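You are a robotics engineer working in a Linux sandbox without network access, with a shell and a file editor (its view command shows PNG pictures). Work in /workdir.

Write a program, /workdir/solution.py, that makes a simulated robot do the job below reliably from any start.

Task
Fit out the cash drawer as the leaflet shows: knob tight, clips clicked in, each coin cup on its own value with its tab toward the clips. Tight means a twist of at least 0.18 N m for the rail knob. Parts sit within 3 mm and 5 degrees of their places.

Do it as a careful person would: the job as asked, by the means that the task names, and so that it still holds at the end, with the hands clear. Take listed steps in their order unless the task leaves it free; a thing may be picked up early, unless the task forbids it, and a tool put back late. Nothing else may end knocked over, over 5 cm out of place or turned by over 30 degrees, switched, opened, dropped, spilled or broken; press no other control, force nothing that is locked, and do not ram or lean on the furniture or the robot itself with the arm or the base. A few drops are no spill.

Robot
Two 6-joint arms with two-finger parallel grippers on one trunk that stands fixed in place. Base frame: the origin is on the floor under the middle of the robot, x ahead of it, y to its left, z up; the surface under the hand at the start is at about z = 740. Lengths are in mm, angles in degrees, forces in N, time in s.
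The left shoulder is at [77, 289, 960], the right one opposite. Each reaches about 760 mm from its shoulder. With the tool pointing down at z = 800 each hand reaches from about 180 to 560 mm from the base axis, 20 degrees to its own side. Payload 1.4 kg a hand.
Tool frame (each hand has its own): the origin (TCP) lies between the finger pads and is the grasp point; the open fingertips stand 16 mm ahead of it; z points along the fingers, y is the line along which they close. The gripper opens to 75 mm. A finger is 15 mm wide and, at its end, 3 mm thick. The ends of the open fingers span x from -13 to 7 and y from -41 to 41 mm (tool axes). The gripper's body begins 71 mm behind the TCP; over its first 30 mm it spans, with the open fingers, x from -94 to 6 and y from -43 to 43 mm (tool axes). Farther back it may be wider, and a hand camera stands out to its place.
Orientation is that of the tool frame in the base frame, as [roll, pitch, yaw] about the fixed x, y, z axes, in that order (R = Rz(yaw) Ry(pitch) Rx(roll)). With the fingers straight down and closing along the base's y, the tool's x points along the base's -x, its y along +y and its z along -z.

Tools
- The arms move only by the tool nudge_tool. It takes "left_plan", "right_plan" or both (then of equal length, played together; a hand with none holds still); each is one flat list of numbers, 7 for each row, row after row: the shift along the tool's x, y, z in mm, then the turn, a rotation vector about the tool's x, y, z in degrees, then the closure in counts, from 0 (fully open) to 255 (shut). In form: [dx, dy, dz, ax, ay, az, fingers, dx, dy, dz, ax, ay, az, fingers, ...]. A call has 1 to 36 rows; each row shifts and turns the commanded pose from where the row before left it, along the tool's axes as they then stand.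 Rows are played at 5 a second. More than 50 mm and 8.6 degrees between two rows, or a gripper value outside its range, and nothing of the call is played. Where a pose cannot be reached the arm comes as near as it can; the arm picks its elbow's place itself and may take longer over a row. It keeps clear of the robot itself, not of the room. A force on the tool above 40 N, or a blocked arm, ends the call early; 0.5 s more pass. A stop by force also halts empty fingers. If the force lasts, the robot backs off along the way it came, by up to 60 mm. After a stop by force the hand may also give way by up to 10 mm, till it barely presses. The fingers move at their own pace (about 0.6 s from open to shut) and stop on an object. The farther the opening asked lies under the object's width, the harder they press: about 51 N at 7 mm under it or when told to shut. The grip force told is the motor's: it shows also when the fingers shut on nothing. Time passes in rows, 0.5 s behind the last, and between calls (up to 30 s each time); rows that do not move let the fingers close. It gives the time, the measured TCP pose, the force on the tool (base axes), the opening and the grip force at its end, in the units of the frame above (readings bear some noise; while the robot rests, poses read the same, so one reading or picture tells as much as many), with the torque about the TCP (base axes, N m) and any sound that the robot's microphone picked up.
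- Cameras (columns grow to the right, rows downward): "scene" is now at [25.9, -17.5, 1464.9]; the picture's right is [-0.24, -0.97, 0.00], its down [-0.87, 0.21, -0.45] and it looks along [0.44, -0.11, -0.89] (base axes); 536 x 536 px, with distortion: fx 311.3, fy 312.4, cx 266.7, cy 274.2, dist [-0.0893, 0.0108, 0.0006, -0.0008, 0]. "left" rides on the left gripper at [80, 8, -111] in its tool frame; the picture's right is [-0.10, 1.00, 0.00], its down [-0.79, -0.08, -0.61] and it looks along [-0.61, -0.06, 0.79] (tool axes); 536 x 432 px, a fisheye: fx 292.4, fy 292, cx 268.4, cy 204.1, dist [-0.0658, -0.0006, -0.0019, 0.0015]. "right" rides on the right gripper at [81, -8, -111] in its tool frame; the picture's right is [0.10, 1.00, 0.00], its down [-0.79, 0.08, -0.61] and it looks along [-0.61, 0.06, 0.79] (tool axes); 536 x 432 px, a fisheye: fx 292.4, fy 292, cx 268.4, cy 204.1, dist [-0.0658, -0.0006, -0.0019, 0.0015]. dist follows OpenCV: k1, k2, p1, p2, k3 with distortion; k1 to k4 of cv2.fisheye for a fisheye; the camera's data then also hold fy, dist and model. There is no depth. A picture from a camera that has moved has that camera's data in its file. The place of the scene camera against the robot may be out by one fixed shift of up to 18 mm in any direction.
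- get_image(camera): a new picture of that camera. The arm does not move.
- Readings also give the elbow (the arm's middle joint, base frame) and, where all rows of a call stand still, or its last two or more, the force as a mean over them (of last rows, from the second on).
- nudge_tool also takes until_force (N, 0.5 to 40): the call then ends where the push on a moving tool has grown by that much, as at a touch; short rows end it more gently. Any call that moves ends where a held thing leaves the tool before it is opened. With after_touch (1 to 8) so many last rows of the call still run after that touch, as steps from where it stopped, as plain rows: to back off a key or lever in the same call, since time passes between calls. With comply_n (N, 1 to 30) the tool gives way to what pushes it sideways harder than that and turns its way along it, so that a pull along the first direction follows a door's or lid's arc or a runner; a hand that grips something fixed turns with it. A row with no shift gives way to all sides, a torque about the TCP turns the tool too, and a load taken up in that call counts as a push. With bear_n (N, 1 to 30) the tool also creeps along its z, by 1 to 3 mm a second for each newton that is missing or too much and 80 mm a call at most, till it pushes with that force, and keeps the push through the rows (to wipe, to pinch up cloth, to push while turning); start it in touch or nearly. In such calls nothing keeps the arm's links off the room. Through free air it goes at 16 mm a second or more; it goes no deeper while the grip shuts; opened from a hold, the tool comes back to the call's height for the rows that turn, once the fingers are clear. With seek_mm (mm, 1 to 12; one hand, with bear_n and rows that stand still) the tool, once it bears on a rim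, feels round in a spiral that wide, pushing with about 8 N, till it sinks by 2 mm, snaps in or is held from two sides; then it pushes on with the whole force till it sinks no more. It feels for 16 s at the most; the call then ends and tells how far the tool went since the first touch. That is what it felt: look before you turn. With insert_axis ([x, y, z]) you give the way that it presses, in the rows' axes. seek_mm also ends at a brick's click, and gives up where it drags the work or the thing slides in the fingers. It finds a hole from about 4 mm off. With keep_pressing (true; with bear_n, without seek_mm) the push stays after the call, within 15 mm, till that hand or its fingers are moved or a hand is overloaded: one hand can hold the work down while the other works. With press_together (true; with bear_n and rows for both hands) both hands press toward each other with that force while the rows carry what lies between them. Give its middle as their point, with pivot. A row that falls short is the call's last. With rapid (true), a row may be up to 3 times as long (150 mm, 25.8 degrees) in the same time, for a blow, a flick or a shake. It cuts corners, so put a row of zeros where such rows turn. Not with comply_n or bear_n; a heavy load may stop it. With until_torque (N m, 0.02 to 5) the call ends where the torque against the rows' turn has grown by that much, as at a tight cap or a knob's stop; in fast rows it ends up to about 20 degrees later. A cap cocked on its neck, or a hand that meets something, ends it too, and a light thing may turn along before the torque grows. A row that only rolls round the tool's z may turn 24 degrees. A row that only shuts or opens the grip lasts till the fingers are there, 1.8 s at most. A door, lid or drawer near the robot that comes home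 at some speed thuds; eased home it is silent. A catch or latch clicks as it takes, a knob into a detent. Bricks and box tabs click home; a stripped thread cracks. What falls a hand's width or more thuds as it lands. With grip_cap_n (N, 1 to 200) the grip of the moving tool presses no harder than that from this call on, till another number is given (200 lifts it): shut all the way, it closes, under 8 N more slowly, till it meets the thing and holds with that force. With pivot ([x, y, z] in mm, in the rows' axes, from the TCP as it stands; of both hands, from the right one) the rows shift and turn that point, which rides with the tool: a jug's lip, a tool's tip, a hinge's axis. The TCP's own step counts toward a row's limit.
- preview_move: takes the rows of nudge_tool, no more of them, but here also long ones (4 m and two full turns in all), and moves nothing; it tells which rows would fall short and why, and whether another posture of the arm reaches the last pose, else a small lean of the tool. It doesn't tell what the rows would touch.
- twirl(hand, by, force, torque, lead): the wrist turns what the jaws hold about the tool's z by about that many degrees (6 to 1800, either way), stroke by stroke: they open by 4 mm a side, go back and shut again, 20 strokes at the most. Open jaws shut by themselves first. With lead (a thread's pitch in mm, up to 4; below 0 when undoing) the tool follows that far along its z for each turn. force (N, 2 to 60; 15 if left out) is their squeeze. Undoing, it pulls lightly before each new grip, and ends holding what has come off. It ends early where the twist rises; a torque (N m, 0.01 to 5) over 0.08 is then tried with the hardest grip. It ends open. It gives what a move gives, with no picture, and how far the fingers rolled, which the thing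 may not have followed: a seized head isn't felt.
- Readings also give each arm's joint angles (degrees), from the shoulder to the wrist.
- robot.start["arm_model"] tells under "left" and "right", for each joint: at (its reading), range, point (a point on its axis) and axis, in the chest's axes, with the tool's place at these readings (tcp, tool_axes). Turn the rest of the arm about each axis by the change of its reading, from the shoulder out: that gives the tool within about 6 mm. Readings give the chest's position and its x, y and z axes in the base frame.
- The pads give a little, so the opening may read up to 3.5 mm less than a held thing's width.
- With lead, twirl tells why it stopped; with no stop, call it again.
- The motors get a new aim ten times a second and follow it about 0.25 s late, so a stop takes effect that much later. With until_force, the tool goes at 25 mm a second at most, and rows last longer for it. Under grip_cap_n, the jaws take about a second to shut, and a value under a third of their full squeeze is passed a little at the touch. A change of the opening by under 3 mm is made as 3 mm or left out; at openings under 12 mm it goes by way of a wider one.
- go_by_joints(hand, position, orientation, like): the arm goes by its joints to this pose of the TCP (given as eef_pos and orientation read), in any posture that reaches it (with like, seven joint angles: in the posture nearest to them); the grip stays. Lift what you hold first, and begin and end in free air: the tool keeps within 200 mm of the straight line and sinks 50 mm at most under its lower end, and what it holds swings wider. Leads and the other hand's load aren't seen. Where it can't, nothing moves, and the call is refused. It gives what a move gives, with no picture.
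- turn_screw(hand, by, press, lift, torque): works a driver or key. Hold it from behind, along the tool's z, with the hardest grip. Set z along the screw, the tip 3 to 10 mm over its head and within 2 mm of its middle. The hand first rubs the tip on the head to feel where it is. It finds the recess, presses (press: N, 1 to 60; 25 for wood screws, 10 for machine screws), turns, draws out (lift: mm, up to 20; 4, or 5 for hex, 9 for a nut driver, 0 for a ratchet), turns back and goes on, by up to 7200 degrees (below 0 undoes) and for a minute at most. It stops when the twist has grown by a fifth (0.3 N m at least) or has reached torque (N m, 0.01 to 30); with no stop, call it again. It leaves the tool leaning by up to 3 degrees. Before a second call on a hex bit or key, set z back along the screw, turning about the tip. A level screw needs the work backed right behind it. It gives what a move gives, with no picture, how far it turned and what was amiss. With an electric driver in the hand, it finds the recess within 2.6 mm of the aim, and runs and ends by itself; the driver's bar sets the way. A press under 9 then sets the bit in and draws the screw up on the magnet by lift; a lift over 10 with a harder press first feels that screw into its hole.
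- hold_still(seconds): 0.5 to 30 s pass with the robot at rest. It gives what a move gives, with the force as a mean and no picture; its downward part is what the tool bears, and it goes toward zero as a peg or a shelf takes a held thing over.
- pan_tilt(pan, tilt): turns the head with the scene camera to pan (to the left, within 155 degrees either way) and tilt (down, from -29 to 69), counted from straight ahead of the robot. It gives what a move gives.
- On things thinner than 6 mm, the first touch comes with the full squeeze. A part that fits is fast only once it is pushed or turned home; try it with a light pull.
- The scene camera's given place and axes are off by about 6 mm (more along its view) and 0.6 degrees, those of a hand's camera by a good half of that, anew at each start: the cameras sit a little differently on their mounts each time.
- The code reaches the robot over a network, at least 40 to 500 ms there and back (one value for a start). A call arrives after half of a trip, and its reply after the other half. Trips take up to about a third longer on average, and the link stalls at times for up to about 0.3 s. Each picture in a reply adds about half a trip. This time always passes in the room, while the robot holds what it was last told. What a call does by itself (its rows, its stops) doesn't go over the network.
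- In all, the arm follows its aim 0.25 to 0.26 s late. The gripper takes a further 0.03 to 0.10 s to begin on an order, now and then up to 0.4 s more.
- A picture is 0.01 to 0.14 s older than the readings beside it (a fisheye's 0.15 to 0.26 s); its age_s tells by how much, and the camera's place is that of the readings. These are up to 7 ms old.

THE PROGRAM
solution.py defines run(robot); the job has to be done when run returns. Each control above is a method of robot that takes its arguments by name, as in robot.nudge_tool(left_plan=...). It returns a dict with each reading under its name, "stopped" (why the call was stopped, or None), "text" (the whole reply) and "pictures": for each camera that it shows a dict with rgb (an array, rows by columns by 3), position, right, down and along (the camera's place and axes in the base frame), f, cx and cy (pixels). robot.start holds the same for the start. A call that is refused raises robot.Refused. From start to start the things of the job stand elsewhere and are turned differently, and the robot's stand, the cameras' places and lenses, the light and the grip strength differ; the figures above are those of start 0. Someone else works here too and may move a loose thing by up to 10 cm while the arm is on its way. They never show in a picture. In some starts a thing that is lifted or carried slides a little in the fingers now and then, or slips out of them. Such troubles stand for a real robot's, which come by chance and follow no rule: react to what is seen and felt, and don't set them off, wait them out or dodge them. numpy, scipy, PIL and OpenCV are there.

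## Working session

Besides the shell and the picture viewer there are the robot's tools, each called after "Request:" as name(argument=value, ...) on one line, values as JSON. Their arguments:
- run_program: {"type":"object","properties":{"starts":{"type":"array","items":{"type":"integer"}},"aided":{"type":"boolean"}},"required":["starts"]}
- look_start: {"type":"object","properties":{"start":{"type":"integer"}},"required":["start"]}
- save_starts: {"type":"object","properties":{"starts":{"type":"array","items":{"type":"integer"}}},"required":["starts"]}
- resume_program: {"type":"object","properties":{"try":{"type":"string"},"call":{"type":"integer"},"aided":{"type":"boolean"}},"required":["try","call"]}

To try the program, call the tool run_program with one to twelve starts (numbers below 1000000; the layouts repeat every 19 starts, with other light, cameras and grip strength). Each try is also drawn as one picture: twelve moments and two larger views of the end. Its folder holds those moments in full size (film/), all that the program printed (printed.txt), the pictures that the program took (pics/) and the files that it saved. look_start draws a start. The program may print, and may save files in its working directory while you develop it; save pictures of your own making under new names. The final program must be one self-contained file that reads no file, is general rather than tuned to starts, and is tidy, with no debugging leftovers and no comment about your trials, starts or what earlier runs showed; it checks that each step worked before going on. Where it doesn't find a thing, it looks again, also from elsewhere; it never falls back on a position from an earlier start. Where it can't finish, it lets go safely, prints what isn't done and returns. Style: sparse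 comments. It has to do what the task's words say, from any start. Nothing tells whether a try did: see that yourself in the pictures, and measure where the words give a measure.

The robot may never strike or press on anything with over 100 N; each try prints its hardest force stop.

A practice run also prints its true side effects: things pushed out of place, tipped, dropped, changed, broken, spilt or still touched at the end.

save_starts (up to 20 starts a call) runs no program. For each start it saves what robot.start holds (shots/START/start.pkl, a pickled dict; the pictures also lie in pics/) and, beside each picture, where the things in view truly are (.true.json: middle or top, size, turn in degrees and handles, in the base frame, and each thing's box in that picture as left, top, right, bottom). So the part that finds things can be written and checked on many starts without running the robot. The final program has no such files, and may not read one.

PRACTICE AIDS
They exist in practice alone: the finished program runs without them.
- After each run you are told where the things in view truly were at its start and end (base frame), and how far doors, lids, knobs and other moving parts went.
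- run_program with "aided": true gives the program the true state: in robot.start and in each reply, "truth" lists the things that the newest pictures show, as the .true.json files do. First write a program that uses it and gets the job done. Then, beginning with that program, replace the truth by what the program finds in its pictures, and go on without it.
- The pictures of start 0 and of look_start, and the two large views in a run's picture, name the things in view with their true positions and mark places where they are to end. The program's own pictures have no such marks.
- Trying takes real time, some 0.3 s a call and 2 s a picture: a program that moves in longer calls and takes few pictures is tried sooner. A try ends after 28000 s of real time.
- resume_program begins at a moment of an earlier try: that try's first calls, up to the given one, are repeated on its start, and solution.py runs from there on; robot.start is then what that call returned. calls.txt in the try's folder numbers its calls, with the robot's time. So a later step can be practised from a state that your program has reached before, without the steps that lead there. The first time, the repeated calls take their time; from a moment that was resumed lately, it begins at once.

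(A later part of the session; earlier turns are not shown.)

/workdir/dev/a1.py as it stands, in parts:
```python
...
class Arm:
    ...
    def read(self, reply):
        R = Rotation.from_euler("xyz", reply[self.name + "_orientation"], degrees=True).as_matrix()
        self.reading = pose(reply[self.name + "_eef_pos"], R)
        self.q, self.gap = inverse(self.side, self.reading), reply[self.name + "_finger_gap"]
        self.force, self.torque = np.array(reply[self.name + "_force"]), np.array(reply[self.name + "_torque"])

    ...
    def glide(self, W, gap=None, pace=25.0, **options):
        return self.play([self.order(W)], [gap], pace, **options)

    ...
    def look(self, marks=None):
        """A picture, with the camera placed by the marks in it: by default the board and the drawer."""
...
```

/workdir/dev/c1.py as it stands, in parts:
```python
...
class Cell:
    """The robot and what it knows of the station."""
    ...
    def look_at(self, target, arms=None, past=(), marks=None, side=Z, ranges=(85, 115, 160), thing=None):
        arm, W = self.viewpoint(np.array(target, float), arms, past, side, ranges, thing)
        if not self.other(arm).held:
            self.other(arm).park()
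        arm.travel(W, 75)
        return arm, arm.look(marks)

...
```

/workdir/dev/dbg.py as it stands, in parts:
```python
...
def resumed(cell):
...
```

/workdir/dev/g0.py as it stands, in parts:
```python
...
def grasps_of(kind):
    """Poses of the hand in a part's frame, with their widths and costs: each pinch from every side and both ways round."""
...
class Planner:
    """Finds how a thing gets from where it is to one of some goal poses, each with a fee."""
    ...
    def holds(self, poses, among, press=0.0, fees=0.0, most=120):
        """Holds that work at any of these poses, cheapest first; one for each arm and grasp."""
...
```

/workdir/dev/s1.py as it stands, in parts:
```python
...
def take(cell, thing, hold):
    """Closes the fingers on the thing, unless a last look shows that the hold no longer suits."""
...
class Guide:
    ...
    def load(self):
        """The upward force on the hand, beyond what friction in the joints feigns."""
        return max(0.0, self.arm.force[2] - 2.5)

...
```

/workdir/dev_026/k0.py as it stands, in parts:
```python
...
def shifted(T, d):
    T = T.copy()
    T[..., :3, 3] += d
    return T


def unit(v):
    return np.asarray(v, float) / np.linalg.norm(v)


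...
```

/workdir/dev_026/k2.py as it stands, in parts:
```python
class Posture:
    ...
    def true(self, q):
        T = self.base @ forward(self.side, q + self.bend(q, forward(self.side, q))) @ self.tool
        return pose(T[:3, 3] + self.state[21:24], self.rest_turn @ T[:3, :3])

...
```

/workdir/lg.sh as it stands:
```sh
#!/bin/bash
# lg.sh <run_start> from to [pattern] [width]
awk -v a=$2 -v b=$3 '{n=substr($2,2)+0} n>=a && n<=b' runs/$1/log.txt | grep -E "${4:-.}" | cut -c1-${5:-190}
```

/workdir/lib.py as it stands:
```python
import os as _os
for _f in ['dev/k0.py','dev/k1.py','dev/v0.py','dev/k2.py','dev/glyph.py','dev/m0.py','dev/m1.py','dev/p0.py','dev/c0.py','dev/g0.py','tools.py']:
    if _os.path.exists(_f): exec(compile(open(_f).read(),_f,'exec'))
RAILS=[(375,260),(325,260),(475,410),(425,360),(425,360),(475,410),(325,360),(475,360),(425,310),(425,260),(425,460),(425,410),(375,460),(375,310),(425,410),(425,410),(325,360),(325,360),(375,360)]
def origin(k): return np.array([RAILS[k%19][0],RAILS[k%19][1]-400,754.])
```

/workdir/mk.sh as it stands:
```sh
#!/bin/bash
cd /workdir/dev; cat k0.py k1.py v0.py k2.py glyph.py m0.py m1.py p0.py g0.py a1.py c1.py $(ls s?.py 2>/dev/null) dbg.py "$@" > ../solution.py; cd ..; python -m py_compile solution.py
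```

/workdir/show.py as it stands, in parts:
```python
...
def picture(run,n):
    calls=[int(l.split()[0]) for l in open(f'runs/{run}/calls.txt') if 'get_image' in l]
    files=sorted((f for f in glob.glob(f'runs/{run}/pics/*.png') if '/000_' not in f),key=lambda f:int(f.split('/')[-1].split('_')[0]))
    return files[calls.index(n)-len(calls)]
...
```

```bash
cd /workdir; cat tp3.py; cat sub.py; ./lg.sh 029_start26 100 260 "PLAN|TROUBLE|STOP|=====|closed|passed" 230 | head -50
```

```text
__name__='x'
exec(open('tp2.py').read())
def show(leg):
    if not leg: return 'NONE !!!!!!'
    s=desc(leg.take)+(' ROUGH' if leg.take.rough else '')+' -> '+desc(leg.put)
    return s+(' PASS' if leg.meeting is not None else '')+(' y%.0f'%leg.put.T[1,3] if leg.final else ' STOP %s up%s'%(leg.put.T[:3,3].round(0),leg.put.T[2,:3].round(1)))
def order(clip): return (1 if clip.at_home else 0 if clip.centre[0] > 150 else 2, clip.centre[1])
for k in map(int,sys.argv[1:]):
    c=survey(k); print('== layout',k,inv(c.trunk[1])[:2,3].round(0)); jobs=goals_of(c)
    jobs[5:9]=sorted(jobs[5:9],key=lambda j:order(j[0]))
    if k==4: c.cups['red'].T=c.cups['red'].T@pose((0,0,30),rx(180)); c.cups['red'].T[2,3]=0
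    if k==12: c.knob.T=pose((218,145.5,11.8),rx(180))
    for t,goals,press in jobs:
        fees=0
        if t.part is CLIP:
            s=[T[1,3] for T in c.free_sockets(t)]
            if t.at_home: s=[s[max(0,len(s)-1-sum(not u.done and order(u)[0]>1 for u in c.clips))]]
            goals=[pose((RAIL_X,y,RAIL_TOP)) for y in s]; fees=np.subtract(s,s[-1])/50
        for n in range(4):
            t0=time.time(); P=Planner(c,t,goals,fees); leg=P.plan()
            if n or not leg or not leg.final or leg.meeting is not None: print('  ',t.name,t.centre.round(0),'%.1fs'%(time.time()-t0),show(leg))
            if not leg: t.T=goals[-1]; break
            t.T=leg.put.T
            if leg.final: break
        t.done=True
def sub(f,a,b,n=1):
    f='/workdir/dev/'+f; s=open(f).read(); assert s.count(a)>=1,(f,a); open(f,'w').write(s.replace(a,b,n))
def between(f,a,b,new):
    """replace from the start of a up to (not including) b; b=None means end of file"""
    f='/workdir/dev/'+f; s=open(f).read(); i=s.index(a); j=len(s) if b is None else s.index(b,i+len(a)); open(f,'w').write(s[:i]+new+s[j:])
156 #101 closed 3.0 3.9
178 #118 PLAN divider <left c0.23 tilt23 tip[ 1.1  0.  16.7] y[ 0.  1. -0.] gap20> -> <left c0.30 tilt22 tip[ 1.1  0.  16.7] y[0. 1. 0.] gap20> goal[39.6 75.   4.3] r[0. 0. 0.]
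190 #124 closed 3.0 3.9
212 #140 ===== fit_dividers
212 #140 PLAN rail <left c0.82 tilt45 tip[2.5 0.  2.5] y[0. 1. 0.] gap44> -> <right c5.53 tilt38 tip[30.6 -0.1  5.8] y[0.  1.  0.1] gap45> PASS goal[114.5   0.   43.3] r[  0.   0. -90.]
226 #146 closed 27.6 27.8
232 #149 passed <0.75 sup0.72 n185 col0.82 bl0.25 sh0.70 [-173.    56.3  131.5] r[ 14.5  -3.5 -48.2]> change [ 1.8 -1.2  3.2] [ 1.6 -0.8 -0.4]
234 #151 passed <0.72 sup0.76 n176 col0.76 bl0.28 sh0.58 [-173.3   56.4  131.9] r[ 15.   -4.8 -48.3]> change [-0.3 -0.1  0.4] [ 1. -1.  0.]
237 #154 closed 0.0 28.8
240 #156 TROUBLE rail the fingers missed it
240 #156 PLAN rail <left c0.00 tilt43 tip[ 1.1  1.2 -1.2] y[-0.  1. -0.] gap46> -> <right c5.47 tilt38 tip[30.6 -0.1  5.8] y[0.  1.  0.1] gap45> PASS goal[114.5   0.   43.3] r[  0.   0. -90.]
248 #160 passed <0.76 sup0.74 n175 col0.81 bl0.24 sh0.64 [-171.9   57.9  131.1] r[ 15.2  -4.4 -46.6]> change [1.3 0.  0.6] [ 1.  -0.4 -0.1]
250 #162 passed <0.74 sup0.77 n206 col0.76 bl0.27 sh0.56 [-172.5   60.1  127.4] r[ 10.1  -0.2 -46. ]> change [-1.9  0.1 -3.9] [-6.1  1.9  0.4]
254 #165 closed 27.6 28.8
264 #172 TROUBLE rail out of reach
264 #172 PLAN rail <right c0.00 tilt37 tip[29.7 -0.   6. ] y[-0.   1.   0.1] gap46> -> <left c5.99 tilt38 tip[-45.6  -0.1   5.8] y[ 0.  -1.  -0.1] gap45> PASS goal[114.5   0.   43.3] r[  0.   0. -90.]
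271 #173 TROUBLE rail no free way
271 #173 PLAN rail <right c0.00 tilt37 tip[29.7 -0.   6. ] y[-0.   1.   0.1] gap46> -> <left c5.99 tilt38 tip[-45.6  -0.1   5.8] y[ 0.  -1.  -0.1] gap45> PASS goal[114.5   0.   43.3] r[  0.   0. -90.]
273 #174 TROUBLE rail no free way
273 #174 PLAN rail <right c0.00 tilt37 tip[29.7 -0.   6. ] y[-0.   1.   0.1] gap46> -> <left c5.99 tilt38 tip[-45.6  -0.1   5.8] y[ 0.  -1.  -0.1] gap45> PASS goal[114.5   0.   43.3] r[  0.   0. -90.]
276 #175 TROUBLE rail no free way
276 #175 PLAN rail <right c0.00 tilt37 tip[29.7 -0.   6. ] y[-0.   1.   0.1] gap46> -> <left c5.99 tilt38 tip[-45.6  -0.1   5.8] y[ 0.  -1.  -0.1] gap45> PASS goal[114.5   0.   43.3] r[  0.   0. -90.]
278 #176 TROUBLE rail no free way
278 #176 PLAN rail <right c0.00 tilt37 tip[29.7 -0.   6. ] y[-0.   1.   0.1] gap46> -> <left c5.99 tilt38 tip[-45.6  -0.1   5.8] y[ 0.  -1.  -0.1] gap45> PASS goal[114.5   0.   43.3] r[  0.   0. -90.]
280 #177 TROUBLE rail no free way
280 #177 PLAN rail <right c0.00 tilt37 tip[29.7 -0.   6. ] y[-0.   1.   0.1] gap46> -> <left c5.99 tilt38 tip[-45.6  -0.1   5.8] y[ 0.  -1.  -0.1] gap45> PASS goal[114.5   0.   43.3] r[  0.   0. -90.]
281 #178 TROUBLE rail no free way
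```

```bash
cd /workdir; ./lg.sh 029_start34 195 720 "PLAN|TROUBLE|STOP|=====|closed|sits|SOUND|SLID" 200 | head -90
```

```text
421 #215 STOP left stopped in row 11 (left hand): the torque grew by the amount asked; the commanded pose is now the measured one
426 #219 ===== fit_knob
426 #219 PLAN clip <left c1.04 tilt32 tip[ 0.5 -0.   8.1] y[-0.  1.  0.] gap33> -> <left c1.05 tilt30 tip[0.5 0.  8.1] y[0. 1. 0.] gap26> goal[114.5 -37.5  53.3] r[0. 0. 0.]
433 #224 closed 16.7 16.9
456 #246 sits clip <0.98 sup0.78 n207 col0.92 bl0.11 sh0.66 [113.7 -37.5  54.4] r[ 0.2 -1.3 -0.8]> <0.99 sup0.80 n210 col0.91 bl0.11 sh0.67 [113.5 -37.5  54.8] r[ 0.2 -2.4 -0.8]> 0.843522861009255 1.5
478 #261 PLAN clip <left c0.61 tilt25 tip[1.3 0.  5.8] y[-0.  1. -0.] gap33> -> <left c0.71 tilt22 tip[1.3 0.  5.8] y[0. 1. 0.] gap26> goal[114.5  37.5  53.3] r[0. 0. 0.]
489 #267 closed 17.3 16.9
509 #286 sits clip <0.97 sup0.76 n227 col0.95 bl0.13 sh0.72 [115.1  36.8  53.8] r[ 0.1 -0.3 -0.6]> <1.01 sup0.81 n227 col0.93 bl0.10 sh0.71 [113.6  37.   55.5] r[ 0.1 -4.9 -0.2]> 0.7994377318408938 0.
518 #294 STOP left stopped in row 1 (left hand): the force on the tool passed its limit at 40 N (the readings are from after the stop); the commanded pose is now the measured one
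520 #296 PLAN clip <left c0.53 tilt17 tip[0.9 0.  5.6] y[ 0.  1. -0.] gap33> -> <left c0.23 tilt15 tip[0.9 0.  5.6] y[0. 1. 0.] gap33> goal[114.5 112.5  53.3] r[0. 0. 0.]
526 #301 closed 17.1 16.9
547 #322 sits clip <0.93 sup0.73 n257 col0.93 bl0.17 sh0.75 [115.2 111.9  54.5] r[-0.4 -0.6  0.1]> <0.98 sup0.80 n264 col0.92 bl0.14 sh0.76 [114.  111.8  56.2] r[-1.2 -4.1 -0.2]> 1.3925681468396627 0.
563 #338 PLAN clip <left c2.28 tilt13 tip[-77.8   1.9 -39.9] y[ 0.3  0.  -1. ] gap19> -> <right c0.71 tilt22 tip[1.3 0.  5.8] y[0. 1. 0.] gap33> PASS goal[ 114.5 -112.5   53.3] r[0. 0. 0.]
574 #343 closed 8.4 9.9
586 #347 TROUBLE clip out of reach
586 #347 PLAN clip None
603 #354 PLAN clip <left c1.07 tilt4 tip[-77.5   5.9 -39.8] y[ 0.3  0.  -1. ] gap26> -> <right c0.69 tilt22 tip[2.3 0.  3.5] y[0. 1. 0.] gap33> PASS goal[ 114.5 -112.5   53.3] r[0. 0. 0.]
612 #359 closed 8.6 9.9
626 #367 closed 17.3 16.9
636 #372 SLID <0.73 sup0.74 n304 col0.50 bl0.13 sh0.69 [ 117.2 -114.4   78.6] r[-1.1 -0.  -0.2]> change [ 2.7 -0.2 -4.8] [-0.8  0.4 -0.4]
654 #390 sits clip <0.94 sup0.76 n232 col0.90 bl0.15 sh0.69 [ 115.4 -112.4   54.1] r[ 0.  -0.3 -0. ]> <0.96 sup0.80 n234 col0.86 bl0.13 sh0.69 [ 113.5 -112.6   55.9] r[ 0.2 -4.8 -0.3]> 1.1545683893422
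888 #600 STOP right stopped in row 1 (right hand): the force on the tool passed its limit at 40 N (the readings are from after the stop); the commanded pose is now the measured one
920 #627 STOP left stopped in row 1 (left hand): the force on the tool passed its limit at 40 N (the readings are from after the stop); the commanded pose is now the measured one
987 #686 STOP left stopped in row 1 (left hand): the force on the tool passed its limit at 40 N (the readings are from after the stop); the commanded pose is now the measured one
```

```bash
cd /workdir; ./lg.sh 029_start34 229 262 "." 150 | grep -v -E "look|held|sits"; ./lg.sh 029_start34 275 296 "press|SOUND" 120;  ./lg.sh 029_start34 560 720 "press|SOUND" 120 | tail -32; tail -3 runs/029_start34/printed.txt
```

```text
439 #229 go 12.5 [0. 0. 0. 0.] is [-0.1  1.2 11.8] F [ 7.9 -6.7 -0.1] M [0.  0.4 0.6] gap 16.7
441 #230 go 2.3 [0. 0. 0. 0.] is [-0.4 -0.1  3. ] F [ 7.1 -6.   0.5] M [0.  0.5 0. ] gap 16.7
442 #231 press 3.0 F [ 4.9 -4.2  9.4] sunk 2.1278379800859426 gap 16.7
443 #232 press 5.5 F [ 1.  -0.9  7.9] sunk 2.6311521520691343 gap 16.7
444 #233 press 10.0 F [-0.8 -1.5 12.5] sunk 3.821280440621905 gap 16.7
444 #234 press 14.5 F [-2.  -2.2 17.9] sunk 4.83757738217966 gap 16.7
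445 #235 press 19.0 F [-3.4 -0.9 20.4] sunk 5.964563904225145 gap 16.7
446 #236 press 23.5 F [-10.5   4.2  22.3] sunk 7.265176468032678 gap 16.7
447 #237 press 26.0 F [-7.7  1.7 26.3] sunk 8.463553429493032 gap 16.7
448 #238 press 28.5 F [-8.9  3.1 29.9] sunk 9.753537360451418 gap 16.7
449 #239 press 31.0 F [-8.9  3.  29.5] sunk 11.64574548569989 gap 16.7
450 #240 press 33.5 F [-7.6  3.1 29.5] sunk 14.608165968264622 gap 16.7
450 #241 press 36.0 F [-13.7   6.   30.7] sunk 15.421795350616982 gap 16.7
451 #242 press 38.5 F [-12.1   5.3  32. ] sunk 17.27990795801626 gap 16.7
467 #250 approach 10 [ 2.8 -3.5 -2.   0.2  0.  -0.4] [3.  1.7 1.1]
468 #251 approach 0 [-0.6  1.2 -1.  -0.  -0.   0.1] [0.1 0.3 2.7]
469 #252 press 3.0 F [3.6 2.7 5.1] sunk 6.766114052583347 gap 0.0
470 #253 press 7.5 F [ 1.6  1.3 10.2] sunk 7.852246895175014 gap 0.0
471 #254 press 12.0 F [-0.2 -1.1 16.3] sunk 8.896025375545449 gap 0.0
471 #255 press 16.5 F [-4.1 -2.5 20.7] sunk 10.295681941329931 gap 0.0
472 #256 press 21.0 F [-7.1 -3.7 26.3] sunk 11.079373446413612 gap 0.0
473 #257 press 23.5 F [-10.   -5.8  27.1] sunk 12.896935730553082 gap 0.0
474 #258 press 26.0 F [-8.5 -3.8 28.4] sunk 15.208070775377053 gap 0.0
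475 #259 press 28.5 F [-9.1 -5.3 28.6] sunk 17.08671651858205 gap 0.0
478 #261 PLAN clip <left c0.61 tilt25 tip[1.3 0.  5.8] y[-0.  1. -0.] gap33> -> <left c0.71 tilt22 tip[1.3 0.  5.8] y[0. 1. 0.] gap26> goal[114.5  37.
498 #275 press 7.5 F [ 1.9 -2.2 14.5] sunk 4.610563574184766 gap 17.1
499 #276 press 12.0 F [ 0.2 -1.3 17.6] sunk 5.715292066115694 gap 17.1
500 #277 press 16.5 F [-1.  -0.5 21.4] sunk 7.422070763663285 gap 17.1
501 #278 press 21.0 F [-3.6  0.7 25.6] sunk 8.609598195337654 gap 17.1
502 #279 press 23.5 F [-5.9  2.5 28.5] sunk 9.60444249924825 gap 16.9
503 #280 press 26.0 F [-5.6  2.7 29.2] sunk 11.571028686277657 gap 16.9
503 #281 press 28.5 F [-7.2  3.5 28.8] sunk 13.67013341357493 gap 16.9
504 #282 press 31.0 F [-8.3  2.6 30.2] sunk 15.73146575863342 gap 16.9
515 #291 press 3.0 F [ 5.4 -2.5  7.4] sunk 5.681948574065316 gap 0.0
516 #292 press 7.5 F [-6.   2.4  9.9] sunk 7.176783067115892 gap 0.0
516 #293 press 12.0 F [-4.7  3.  15. ] sunk 8.386532851033166 gap 0.0
518 #294 press 16.5 F [-5.9  3.1  2.7] sunk 6.762898907790515 gap 0.0
932 #640 press 26.0 F [-5.1  1.8 28.9] sunk 14.47658568815649 gap 0.0
933 #641 press 28.5 F [-4.3  2.  29.7] sunk 16.847843619273476 gap 0.0
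947 #650 press 3.0 F [6.6 1.7 4. ] sunk 4.584704358355438 gap 0.0
948 #651 press 7.5 F [6.4 1.7 8. ] sunk 5.5626013466888935 gap 0.0
948 #652 press 12.0 F [ 3.1  1.4 12.3] sunk 6.847847850253487 gap 0.0
949 #653 press 16.5 F [ 1.6  0.1 18. ] sunk 8.134213262199026 gap 0.0
950 #654 press 21.0 F [ 0.8 -0.1 20.5] sunk 9.515346470314611 gap 0.0
951 #655 press 25.5 F [-2.8 -1.  25.7] sunk 10.414806733570913 gap 0.0
952 #656 press 28.0 F [-4.2 -0.7 27.4] sunk 11.310476619703834 gap 0.0
953 #657 press 30.5 F [-4.1 -1.7 27.2] sunk 12.827688405206771 gap 0.0
954 #658 press 33.0 F [-4.4 -1.5 29.3] sunk 15.54073893377496 gap 0.0
963 #667 press 3.0 F [5.3 2.3 4.6] sunk 7.680129667755651 gap 0.0
964 #668 press 7.5 F [-1.  -0.5  9. ] sunk 8.944850632856529 gap 0.0
965 #669 press 12.0 F [-7.5 -5.  12. ] sunk 10.029165208446543 gap 0.0
966 #670 press 16.5 F [-1.8 -1.3 18.6] sunk 11.19663542131994 gap 0.0
967 #671 press 21.0 F [-5.1 -3.2 23.3] sunk 12.18844464032614 gap 0.0
968 #672 press 23.5 F [-7.6 -4.1 24.8] sunk 12.996319913745282 gap 0.0
968 #673 press 26.0 F [-11.8  -6.4  25.7] sunk 14.406469336391282 gap 0.0
969 #674 press 28.5 F [-8.2 -4.8 27.7] sunk 15.575040779352108 gap 0.0
983 #682 press 3.0 F [0.5 0.2 6.1] sunk 6.258682177942859 gap 0.0
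984 #683 press 7.5 F [ 3.8 -1.6 10.7] sunk 7.272340268433524 gap 0.0
985 #684 press 12.0 F [ 1.7 -1.4 14.6] sunk 8.501433317633797 gap 0.0
986 #685 press 16.5 F [-0.7  1.  17.6] sunk 9.60923502017998 gap 0.0
987 #686 press 21.0 F [ 6.4 -3.   5.9] sunk 7.072971055911495 gap 0.0
994 #693 press 3.0 F [ 6.1 -3.1  7.3] sunk 5.917247411518218 gap 0.0
995 #694 press 7.5 F [ 4.1 -2.3 12.3] sunk 7.241254417883425 gap 0.0
996 #695 press 12.0 F [-2.6  0.6 15.4] sunk 8.530375865631385 gap 0.0
996 #696 press 16.5 F [-2.8  1.  19.6] sunk 10.233797923736688 gap 0.0
997 #697 press 21.0 F [-7.1  2.  24.3] sunk 11.230115736234922 gap 0.0
998 #698 press 23.5 F [-6.4  1.4 27.9] sunk 11.836090539026443 gap 0.0
999 #699 press 26.0 F [-2.9  1.2 29.2] sunk 14.196948958775906 gap 0.0
1000 #700 press 28.5 F [-3.8  0.6 28.6] sunk 16.280028302578003 gap 0.0
Not done: clip, clip, clip, clip, white cup, grey cup, red cup, blue cup, orange cup, green cup, yellow cup, purple cup
```

```bash
cd /workdir; for d in runs/029_* runs/026_* runs/025_*; do echo -n "$(basename $d): "; awk '/press [0-9]/{if(s){printf "click(prev %s, down %s) ", pf, $4; s=0}; match($0,/F \[[^]]*\]/); f=substr($0,RSTART+3,RLENGTH-4); n=split(f,a," "); pf=a[n]} /SOUND heard: snap/{s=1} /go [0-9-]/{if(s){printf "early "; s=0}}' $d/log.txt; echo; done; grep -h SOUND runs/02[569]*/log.txt | cut -d' ' -f3- | sort | uniq -c
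```

```text
029_start20: click(prev 21.9, down 8.0) click(prev 24.9, down 3.0) click(prev 15.6, down 14.5) click(prev 11.4, down 10.0) 
029_start24: 
029_start26: 
029_start27: click(prev 7.9, down 7.5) click(prev 15.2, down 16.5) click(prev 10.1, down 12.0) click(prev 17.6, down 14.5) 
029_start29: 
029_start30: click(prev 18.8, down 21.0) click(prev 17.7, down 16.5) click(prev 21.5, down 19.0) click(prev 9.2, down 12.0) 
029_start31: click(prev 10.4, down 7.5) click(prev 15.9, down 16.5) click(prev 19.7, down 14.5) click(prev 9.6, down 7.5) 
029_start32: click(prev 27.5, down 10.5) click(prev 16.8, down 14.5) click(prev 13.3, down 14.5) click(prev 9.4, down 7.5) 
029_start34: 
029_start35: click(prev 9.8, down 12.0) click(prev 10., down 5.5) click(prev 19.6, down 21.0) click(prev 12.1, down 10.0) 
029_start36: click(prev 17.6, down 14.5) click(prev 10.1, down 5.5) click(prev 12., down 10.0) click(prev 9.3, down 7.5) 
029_start37: click(prev 15.8, down 21.0) click(prev 13.2, down 12.0) click(prev 14.5, down 12.0) click(prev 16.1, down 10.0) 
026_start0: click(prev 19.1, down 5.5) click(prev 12.6, down 16.5) click(prev 10.7, down 7.5) click(prev 14.3, down 10.0) 
026_start1: click(prev 20.4, down 5.5) click(prev 21.3, down 3.0) click(prev 8.4, down 7.5) click(prev 14.7, down 16.5) 
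026_start10: 
026_start12: 
026_start14: click(prev 14.9, down 12.0) click(prev 8.3, down 7.5) click(prev 12.6, down 12.0) click(prev 18.7, down 14.5) 
026_start2: click(prev 19.5, down 16.5) click(prev 15.6, down 16.5) click(prev 18.4, down 14.5) click(prev 14.5, down 10.0) 
026_start4: click(prev 10.2, down 7.5) click(prev 23., down 25.5) click(prev 13.3, down 10.0) click(prev 17.5, down 14.5) 
026_start5: click(prev 23.4, down 30.0) click(prev 14.4, down 16.5) click(prev 21.7, down 21.0) 
026_start6: 
026_start7: click(prev 21.1, down 25.5) click(prev 19.7, down 19.0) click(prev 12.7, down 12.0) 
026_start8: click(prev 20.5, down 25.5) click(prev 11.7, down 12.0) click(prev 9.4, down 7.5) click(prev 9.2, down 7.5) 
026_start9: click(prev 11.9, down 5.5) click(prev 23.9, down 14.5) click(prev 13.2, down 16.5) click(prev 23., down 23.5) 
025_start3: early early early early 
     70 SOUND heard: snap
      1 SOUND heard: thud
```

```bash
cd /workdir; for d in runs/029_* runs/026_*; do echo -n "$(basename $d): "; grep "PLAN rail" $d/log.txt | tail -1 | grep -o "goal.*"; done | head -30; ./lg.sh 029_start34 130 219 "sits|knob <|stroke|PLAN|STOP" 170 | tail -22; cat > dev/e12.py <<'E'


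def run(robot):
    cell = Cell(robot)
    resumed(cell)
    arm = cell.arms[0]
    print(robot.start["text"][-300:])
    cell.look_at((114, -37, 60), [arm], side=unit((-1, 0.6, 0.6)))
    for t in cell.reply["truth"]:
        if "cup" not in t["name"]: print({k: v for k, v in t.items() if k != "box"})
E
./mk.sh e12.py; echo "029_start34 261" > resume.txt
```

```text
029_start20: goal[114.5   0.   43.3] r[  0.   0. -90.]
029_start24: 029_start26: goal[114.5   0.   43.3] r[  0.   0. -90.]
029_start27: goal[114.5   0.   43.3] r[  0.   0. -90.]
029_start29: goal[114.5   0.   43.3] r[  0.   0. -90.]
029_start30: goal[114.5   0.   43.3] r[  0.   0. -90.]
029_start31: goal[114.5   0.   43.3] r[  0.   0. -90.]
029_start32: goal[114.5   0.   43.3] r[  0.   0. -90.]
029_start34: goal[114.5   0.   43.3] r[ 0.  0. 90.]
029_start35: goal[114.5   0.   43.3] r[  0.   0. -90.]
029_start36: goal[114.5   0.   43.3] r[  0.   0. -90.]
029_start37: goal[114.5   0.   43.3] r[  0.   0. -90.]
026_start0: goal[114.5   0.   43.3] r[  0.   0. -90.]
026_start1: goal[114.5   0.   43.3] r[  0.   0. -90.]
026_start10: goal[114.5   0.   43.3] r[  0.   0. -90.]
026_start12: goal[114.5   0.   43.3] r[  0.   0. -90.]
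026_start14: goal[114.5   0.   43.3] r[  0.   0. -90.]
026_start2: goal[114.5   0.   43.3] r[  0.   0. -90.]
026_start4: goal[114.5   0.   43.3] r[  0.   0. -90.]
026_start5: goal[114.5   0.   43.3] r[  0.   0. -90.]
026_start6: 026_start7: goal[114.5   0.   43.3] r[  0.   0. -90.]
026_start8: goal[114.5   0.   43.3] r[  0.   0. -90.]
026_start9: goal[114.5   0.   43.3] r[  0.   0. -90.]
305 #167 stroke 5 14 h 5.1 most 0.00 0.14 23.2
312 #170 stroke 6 14 h 4.8 most 0.00 0.09 24.9
320 #173 stroke 7 14 h 4.5 most 0.00 0.07 23.4
328 #176 stroke 8 14 h 4.1 most 0.00 0.12 24.7
331 #178 knob <0.84 sup0.74 n89 col0.81 bl0.13 sh1.00 [114.   -0.1  57.6] r[-0.1  0.1 -0. ]>
336 #180 stroke 9 14 h 4.0 most 0.00 0.13 23.4
344 #183 stroke 10 14 h 3.7 most 0.00 0.07 24.7
351 #186 stroke 11 14 h 3.4 most 0.00 0.08 23.8
359 #189 stroke 12 14 h 3.0 most 0.00 0.07 24.5
362 #191 knob <0.82 sup0.75 n88 col0.74 bl0.12 sh1.00 [114.1   0.1  56.4] r[-0.1  0.1  0. ]>
367 #193 stroke 13 14 h 2.7 most 0.00 0.11 23.9
375 #196 stroke 14 14 h 2.4 most 0.00 0.11 24.3
382 #199 stroke 15 14 h 2.1 most 0.00 0.06 24.1
390 #202 stroke 16 14 h 1.8 most 0.00 0.11 24.1
393 #204 knob <0.83 sup0.74 n88 col0.81 bl0.14 sh1.00 [114.   -0.3  55.1] r[-0.1  0.   0. ]>
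398 #206 stroke 17 14 h 1.4 most 0.00 0.11 24.3
406 #209 stroke 18 14 h 1.1 most 0.00 0.06 23.4
414 #212 stroke 19 14 h 0.8 most 0.00 0.11 24.7
421 #215 STOP left stopped in row 11 (left hand): the torque grew by the amount asked; the commanded pose is now the measured one
422 #216 stroke 20 11 h 0.8 most 0.48 0.59 23.4
425 #218 knob <0.91 sup0.78 n111 col0.90 bl0.14 sh1.00 [113.7   0.   54.3] r[-0.1  0.1 -0.1]>
426 #219 PLAN clip <left c1.04 tilt32 tip[ 0.5 -0.   8.1] y[-0.  1.  0.] gap33> -> <left c1.05 tilt30 tip[0.5 0.  8.1] y[0. 1. 0.] gap26> goal[114.5 -37.5  53.3] r[0. 0. 
```

Request:
resume_program(try="029_start34", call=261, aided=true)

```text
start 34: the program ran to its end; ended at 487 s after 3 calls; force stops 0; side effects: none; picture: runs/034_start34/film.png
truly, at the start (base frame, mm): note divider middle [340.0, 225.0, 774.0], turned -90.0 degrees; note divider middle [340.0, 265.0, 774.0], turned -90.0 degrees; note divider middle [340.0, 305.0, 774.0], turned -90.0 degrees; clip rail middle [425.0, 410.0, 767.0], turned 0.0 degrees; coin cup middle [289.0, -322.0, 780.0], turned 82.0 degrees; coin cup middle [399.0, -199.0, 780.0], turned 90.0 degrees; coin cup middle [551.0, -406.0, 780.0], turned 128.0 degrees; coin cup middle [305.0, -225.0, 780.0], turned -90.0 degrees; coin cup middle [541.0, -299.0, 780.0], turned 67.0 degrees; coin cup middle [344.0, -418.0, 780.0], turned -81.0 degrees; coin cup middle [430.0, -433.0, 777.0], turned -80.0 degrees; coin cup middle [545.0, -201.0, 780.0], turned -24.0 degrees; rail knob middle [395.0, 362.0, 767.0], turned -14.0 degrees; note clip middle [525.0, 354.0, 787.0], turned -90.0 degrees; note clip middle [521.0, 315.0, 764.0], turned 94.0 degrees; note clip middle [525.0, 266.0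, 787.0], turned -90.0 degrees
truly, at the end (base frame, mm): note divider middle [466.0, -65.0, 778.0], turned -90.0 degrees; note divider middle [466.0, 10.0, 778.0], turned -90.0 degrees; note divider middle [466.0, 86.0, 778.0], turned -90.0 degrees; clip rail middle [540.0, 11.0, 803.0], turned 90.0 degrees; coin cup middle [289.0, -322.0, 780.0], turned 82.0 degrees; coin cup middle [399.0, -199.0, 780.0], turned 90.0 degrees; coin cup middle [551.0, -406.0, 780.0], turned 127.0 degrees; coin cup middle [318.0, -198.0, 780.0], turned -90.0 degrees; coin cup middle [541.0, -299.0, 780.0], turned 67.0 degrees; coin cup middle [344.0, -418.0, 780.0], turned -81.0 degrees; coin cup middle [430.0, -435.0, 777.0], turned -82.0 degrees; coin cup middle [545.0, -201.0, 780.0], turned -24.0 degrees; rail knob middle [540.0, 11.0, 821.0], turned -81.0 degrees; note clip middle [521.0, 315.0, 764.0], turned 94.0 degrees; note clip middle [525.0, 266.0, 787.0], turned -90.0 degrees; note clip middle [505.0, -26.0, 794.0], turned -90.0 degrees
orce: 38.3
right_joint angles: [28.6, 47.1, 0.0, 63.8, 39.5, 87.5, 0.1]
right_elbow: [247.1, -198.0, 1140.0]
right joints allow a turn about the tool's z of: [120.0, -120.0]
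chest position: [0.1, -0.2, 960.0]
chest axes: [[1.0, 0.0, 0.0], [0.0, 1.0, 0.0], [0.0, 0.0, 1.0]]
head pan, tilt: [0.0, 60.1]
{'name': 'note divider', 'centre': [466.0, -65.0, 778.0], 'size': [4.0, 128.0, 39.0], 'yaw': -90.0, 'tilt': 0, 'foot_top_z': [758.0, 797.0]}
{'name': 'note divider', 'centre': [466.0, 10.0, 778.0], 'size': [4.0, 128.0, 39.0], 'yaw': -90.0, 'tilt': 0, 'foot_top_z': [758.0, 797.0]}
{'name': 'note divider', 'centre': [466.0, 86.0, 778.0], 'size': [4.0, 128.0, 39.0], 'yaw': -90.0, 'tilt': 0, 'foot_top_z': [758.0, 797.0]}
{'name': 'clip rail', 'centre': [540.0, 11.0, 803.0], 'size': [300.0, 28.0, 10.0], 'yaw': 90.0, 'tilt': 0, 'foot_top_z': [798.0, 808.0]}
{'name': 'rail knob', 'centre': [540.0, 11.0, 821.0], 'size': [26.0, 26.0, 26.0], 'yaw': -81.0, 'tilt': 0, 'foot_top_z': [808.0, 834.0]}
{'name': 'note clip', 'centre': [525.0, 354.0, 787.0], 'size': [22.0, 94.0, 64.0], 'yaw': -90.0, 'tilt': 2, 'foot_top_z': [754.0, 821.0]}
{'name': 'note clip', 'centre': [521.0, 315.0, 764.0], 'size': [22.0, 94.0, 64.0], 'yaw': 94.0, 'tilt': 91, 'foot_top_z': [752.0, 776.0]}
{'name': 'note clip', 'centre': [525.0, 266.0, 787.0], 'size': [22.0, 94.0, 64.0], 'yaw': -90.0, 'tilt': 2, 'foot_top_z': [754.0, 821.0]}
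```

```bash
cd /workdir; for d in runs/029_start{34,35,36,37,30}; do echo -n "$(basename $d): "; grep "sits clip" $d/log.txt | head -8 | grep -oE "sh[0-9.]+ \[[^]]*\]" | awk 'NR%2==1{gsub(/\]/,""); printf "%s ", $NF}'; echo; done; python - <<'E'
import json,glob
out=[]
for f in sorted(glob.glob('shots/*/pics/*scene.true.json')+glob.glob('shots/*/*scene.true.json')):
    t=json.load(open(f)); t=t if isinstance(t,list) else t.get('things',t)
    out.append((f.split('/')[1],[(x['yaw'],x.get('tilt')) for x in t if x['name']=='clip rail']))
print(out)
E
ls start0/pics v | head -40
```

```text
029_start34: 54.4 53.8 54.5 54.1 
029_start35: 54.4 53.8 53.8 54. 53.7 53.8 53.2 53.4 
029_start36: 53.7 53.6 53.9 53.6 53.4 53.5 53.7 53.4 
029_start37: 53.2 54.2 54. 53.9 53.6 53.4 53.3 53.3 
029_start30: 54.1 53.9 54. 53.7 53.3 53.6 53.4 53.2 
[('0', [(0.0, 0)]), ('1', [(0.0, 0)]), ('10', [(0.0, 0)]), ('11', [(0.0, 0)]), ('12', [(0.0, 0)]), ('13', [(0.0, 0)]), ('14', [(0.0, 0)]), ('15', [(0.0, 0)]), ('16', [(0.0, 0)]), ('17', [(0.0, 0)]), ('18', [(0.0, 0)]), ('2', [(0.0, 0)]), ('3', [(0.0, 0)]), ('4', [(0.0, 0)]), ('5', [(0.0, 0)]), ('6', [(0.0, 0)]), ('7', [(0.0, 0)]), ('8', [(0.0, 0)]), ('9', [(0.0, 0)])]
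start0/pics:
000_left.json
000_left.png
000_right.json
000_right.png
000_scene.json
000_scene.png

v:
a.png
b.png
c.png
```

```bash
cd /workdir; cat > dev/e12.py <<'E'


def run(robot):
    cell = Cell(robot)
    resumed(cell)
    clip = next(c for c in cell.clips if c.done)
    for arm in cell.arms:
        print(arm.name, arm.gap, arm.W[:3, 3], arm.parked)
    hold = Planner(cell, clip, [clip.T]).holds([clip.T], np.flatnonzero(grasps_of("clip")[2] < 0.95))[0]
    print(hold)
    arm = hold.arm
    print(take(cell, clip, hold))
    W = arm.W
    for up in (2, 4, 6, 8, 11, 14, 18):
        arm.glide(shifted(W, Z * up), None, 4)
        print(up, arm.W[2, 3] - W[2, 3], arm.force, arm.gap, [l for l in cell.reply["text"].split("\n") if "heard" in l])
    arm.look()
    print([(t["centre"], t["tilt"]) for t in cell.reply["truth"] if "note clip" in t["name"]])
E
./mk.sh e12.py; echo "029_start34 261" > resume.txt; grep -E "sits rail" runs/029_start3[45]/log.txt | cut -c1-120
```

```text
runs/029_start34/log.txt:244 #135 sits rail <0.89 sup0.91 n237 col0.96 bl0.34 sh0.73 [114.7  -0.6  43.5] r[ 0.4 -0.5 89.
runs/029_start35/log.txt:206 #136 sits rail <0.84 sup0.92 n218 col0.94 bl0.40 sh0.71 [114.6  -0.4  44. ] r[  0.    0.  -
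runs/029_start35/log.txt:684 #459 sits rail <0.65 sup0.60 n249 col0.74 bl0.20 sh0.69 [114.3  -0.   43.2] r[  0.1  -0.2 -
```

Request:
resume_program(try="029_start34", call=261, aided=true)

```text
start 34: the program ran to its end; ended at 490 s after 13 calls; force stops 0; side effects: cd clip3 is still touched; picture: runs/035_start34/film.png
truly, at the start (base frame, mm): note divider middle [340.0, 225.0, 774.0], turned -90.0 degrees; note divider middle [340.0, 265.0, 774.0], turned -90.0 degrees; note divider middle [340.0, 305.0, 774.0], turned -90.0 degrees; clip rail middle [425.0, 410.0, 767.0], turned 0.0 degrees; coin cup middle [289.0, -322.0, 780.0], turned 82.0 degrees; coin cup middle [399.0, -199.0, 780.0], turned 90.0 degrees; coin cup middle [551.0, -406.0, 780.0], turned 128.0 degrees; coin cup middle [305.0, -225.0, 780.0], turned -90.0 degrees; coin cup middle [541.0, -299.0, 780.0], turned 67.0 degrees; coin cup middle [344.0, -418.0, 780.0], turned -81.0 degrees; coin cup middle [430.0, -433.0, 777.0], turned -80.0 degrees; coin cup middle [545.0, -201.0, 780.0], turned -24.0 degrees; rail knob middle [395.0, 362.0, 767.0], turned -14.0 degrees; note clip middle [525.0, 354.0, 787.0], turned -90.0 degrees; note clip middle [521.0, 315.0, 764.0], turned 94.0 degrees; note clip middle [525.0, 266.0, 787.0], turned -90.0 degrees
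truly, at the end (base frame, mm): note divider middle [466.0, -65.0, 778.0], turned -90.0 degrees; note divider middle [466.0, 10.0, 778.0], turned -90.0 degrees; note divider middle [466.0, 86.0, 778.0], turned -90.0 degrees; clip rail middle [540.0, 11.0, 803.0], turned 90.0 degrees; coin cup middle [289.0, -322.0, 780.0], turned 82.0 degrees; coin cup middle [399.0, -199.0, 780.0], turned 90.0 degrees; coin cup middle [551.0, -406.0, 780.0], turned 127.0 degrees; coin cup middle [318.0, -198.0, 780.0], turned -90.0 degrees; coin cup middle [541.0, -299.0, 780.0], turned 67.0 degrees; coin cup middle [545.0, -201.0, 780.0], turned -24.0 degrees; rail knob middle [540.0, 11.0, 821.0], turned -81.0 degrees; note clip middle [525.0, 354.0, 787.0], turned -90.0 degrees; note clip middle [521.0, 315.0, 764.0], turned 94.0 degrees; note clip middle [525.0, 266.0, 787.0], turned -90.0 degrees; note clip middle [504.0, -27.0, 807.0], turned -90.0 degrees; cash drawer insert middle [424.0, 11.0, 786.0], turned -90.0 degrees
left 25.6 [-127.6  501.6  169.5] True
right 0.0 [111.  -38.9 125. ] False
<right c1.19 tilt30 tip[3.  0.  3.8] y[0. 1. 0.] gap26>
True
2 0.5979503473872683 [-6.4 -4.1 -0.3] 17.3 []
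4 1.8904948923135692 [ 2.8  1.8 -1.4] 17.3 []
6 3.288130823248423 [ 8.1  4.5 -0.5] 17.3 []
8 4.674730578704427 [-0.7  0.  -2. ] 17.3 []
11 7.76672260102805 [ 0.1 -1.3 -2.7] 17.3 []
14 9.653583335348756 [-0.1 -0.4 -2.7] 17.3 []
18 14.353309482982553 [-2.  -1.2 -2.1] 17.3 []
[([525.0, 354.0, 787.0], 2), ([521.0, 315.0, 764.0], 91), ([525.0, 266.0, 787.0], 2), ([504.0, -27.0, 807.0], 3)]
```

```bash
cd /workdir; ls runs/029_start34/pics | grep -E "^(11|12|13)[0-9]_.*png" | tr '\n' ' '; ls runs/029_start35/pics | grep -E "^(11|12|13)[0-9]_.*png" | tr '\n' ' '; python - <<'E'
from PIL import Image
import glob
def g(run,n): return Image.open(glob.glob(f'runs/{run}/pics/{n:03d}_*.png')[0]).resize((804,648),Image.LANCZOS)
import re
def near(run,n):
    ns=sorted(int(re.findall(r'(\d+)_\w+.png',f)[0]) for f in glob.glob(f'runs/{run}/pics/*.png')); return min(ns,key=lambda k:abs(k-n))
o=Image.new('RGB',(1608,648)); o.paste(g('029_start34',near('029_start34',135)),(0,0)); o.paste(g('029_start35',near('029_start35',136)),(804,0)); o.save('v/a.png')
E
```

```text
111_left.png 116_left.png 119_right.png 121_left.png 136_left.png 110_right.png 112_left.png 126_left.png 129_right.png 131_left.png 
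```

View /workdir/v/a.png

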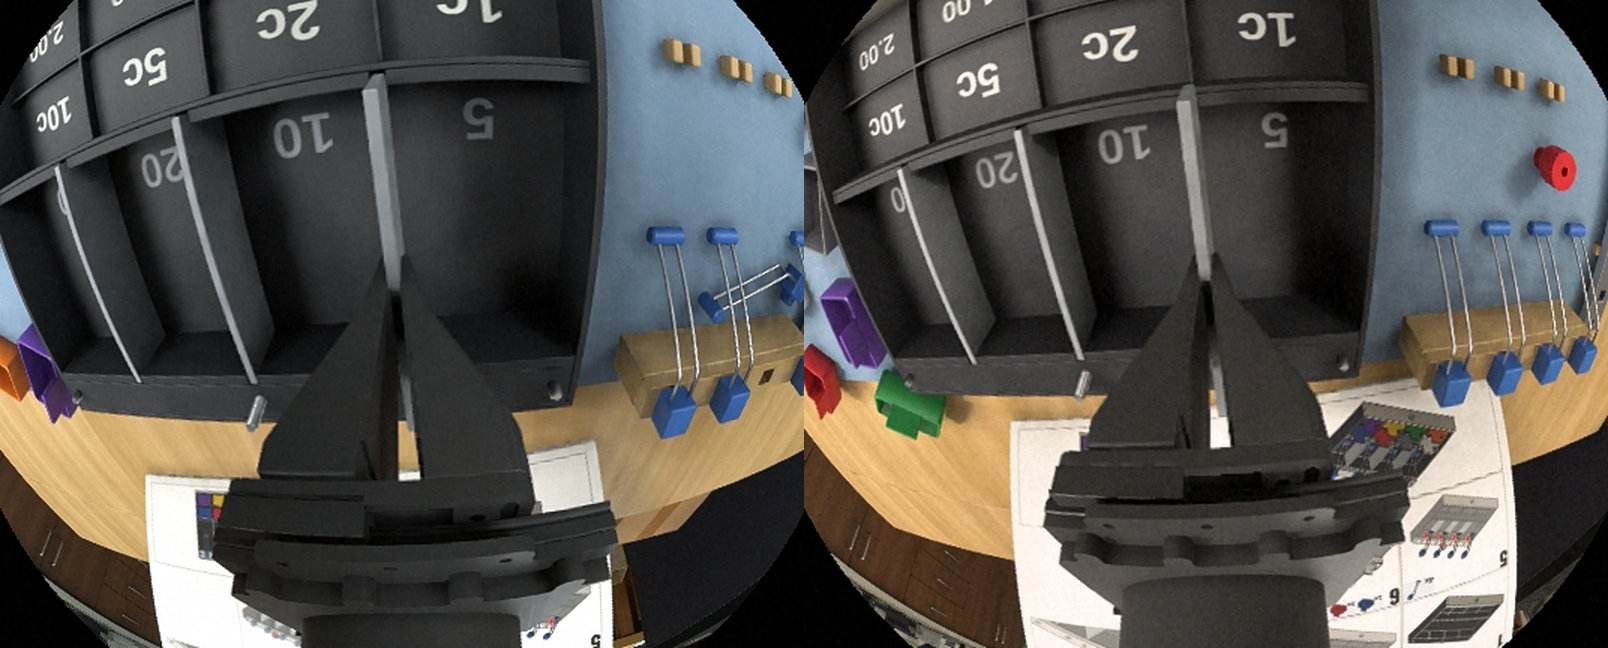

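```bash
cd /workdir; python - <<'E'
exec(open('show.py').read().split("if __name__")[0])
from PIL import Image
o=Image.new('RGB',(1608,648))
for k,(run,n) in enumerate((('029_start34',135),('029_start35',136))):
    f=picture(run,n); f=f if f.endswith('png') else f+'.png'
    o.paste(Image.open(f).resize((804,648),Image.LANCZOS),(804*k,0))
o.save('v/a.png')
E
```

```text
(no output)
```

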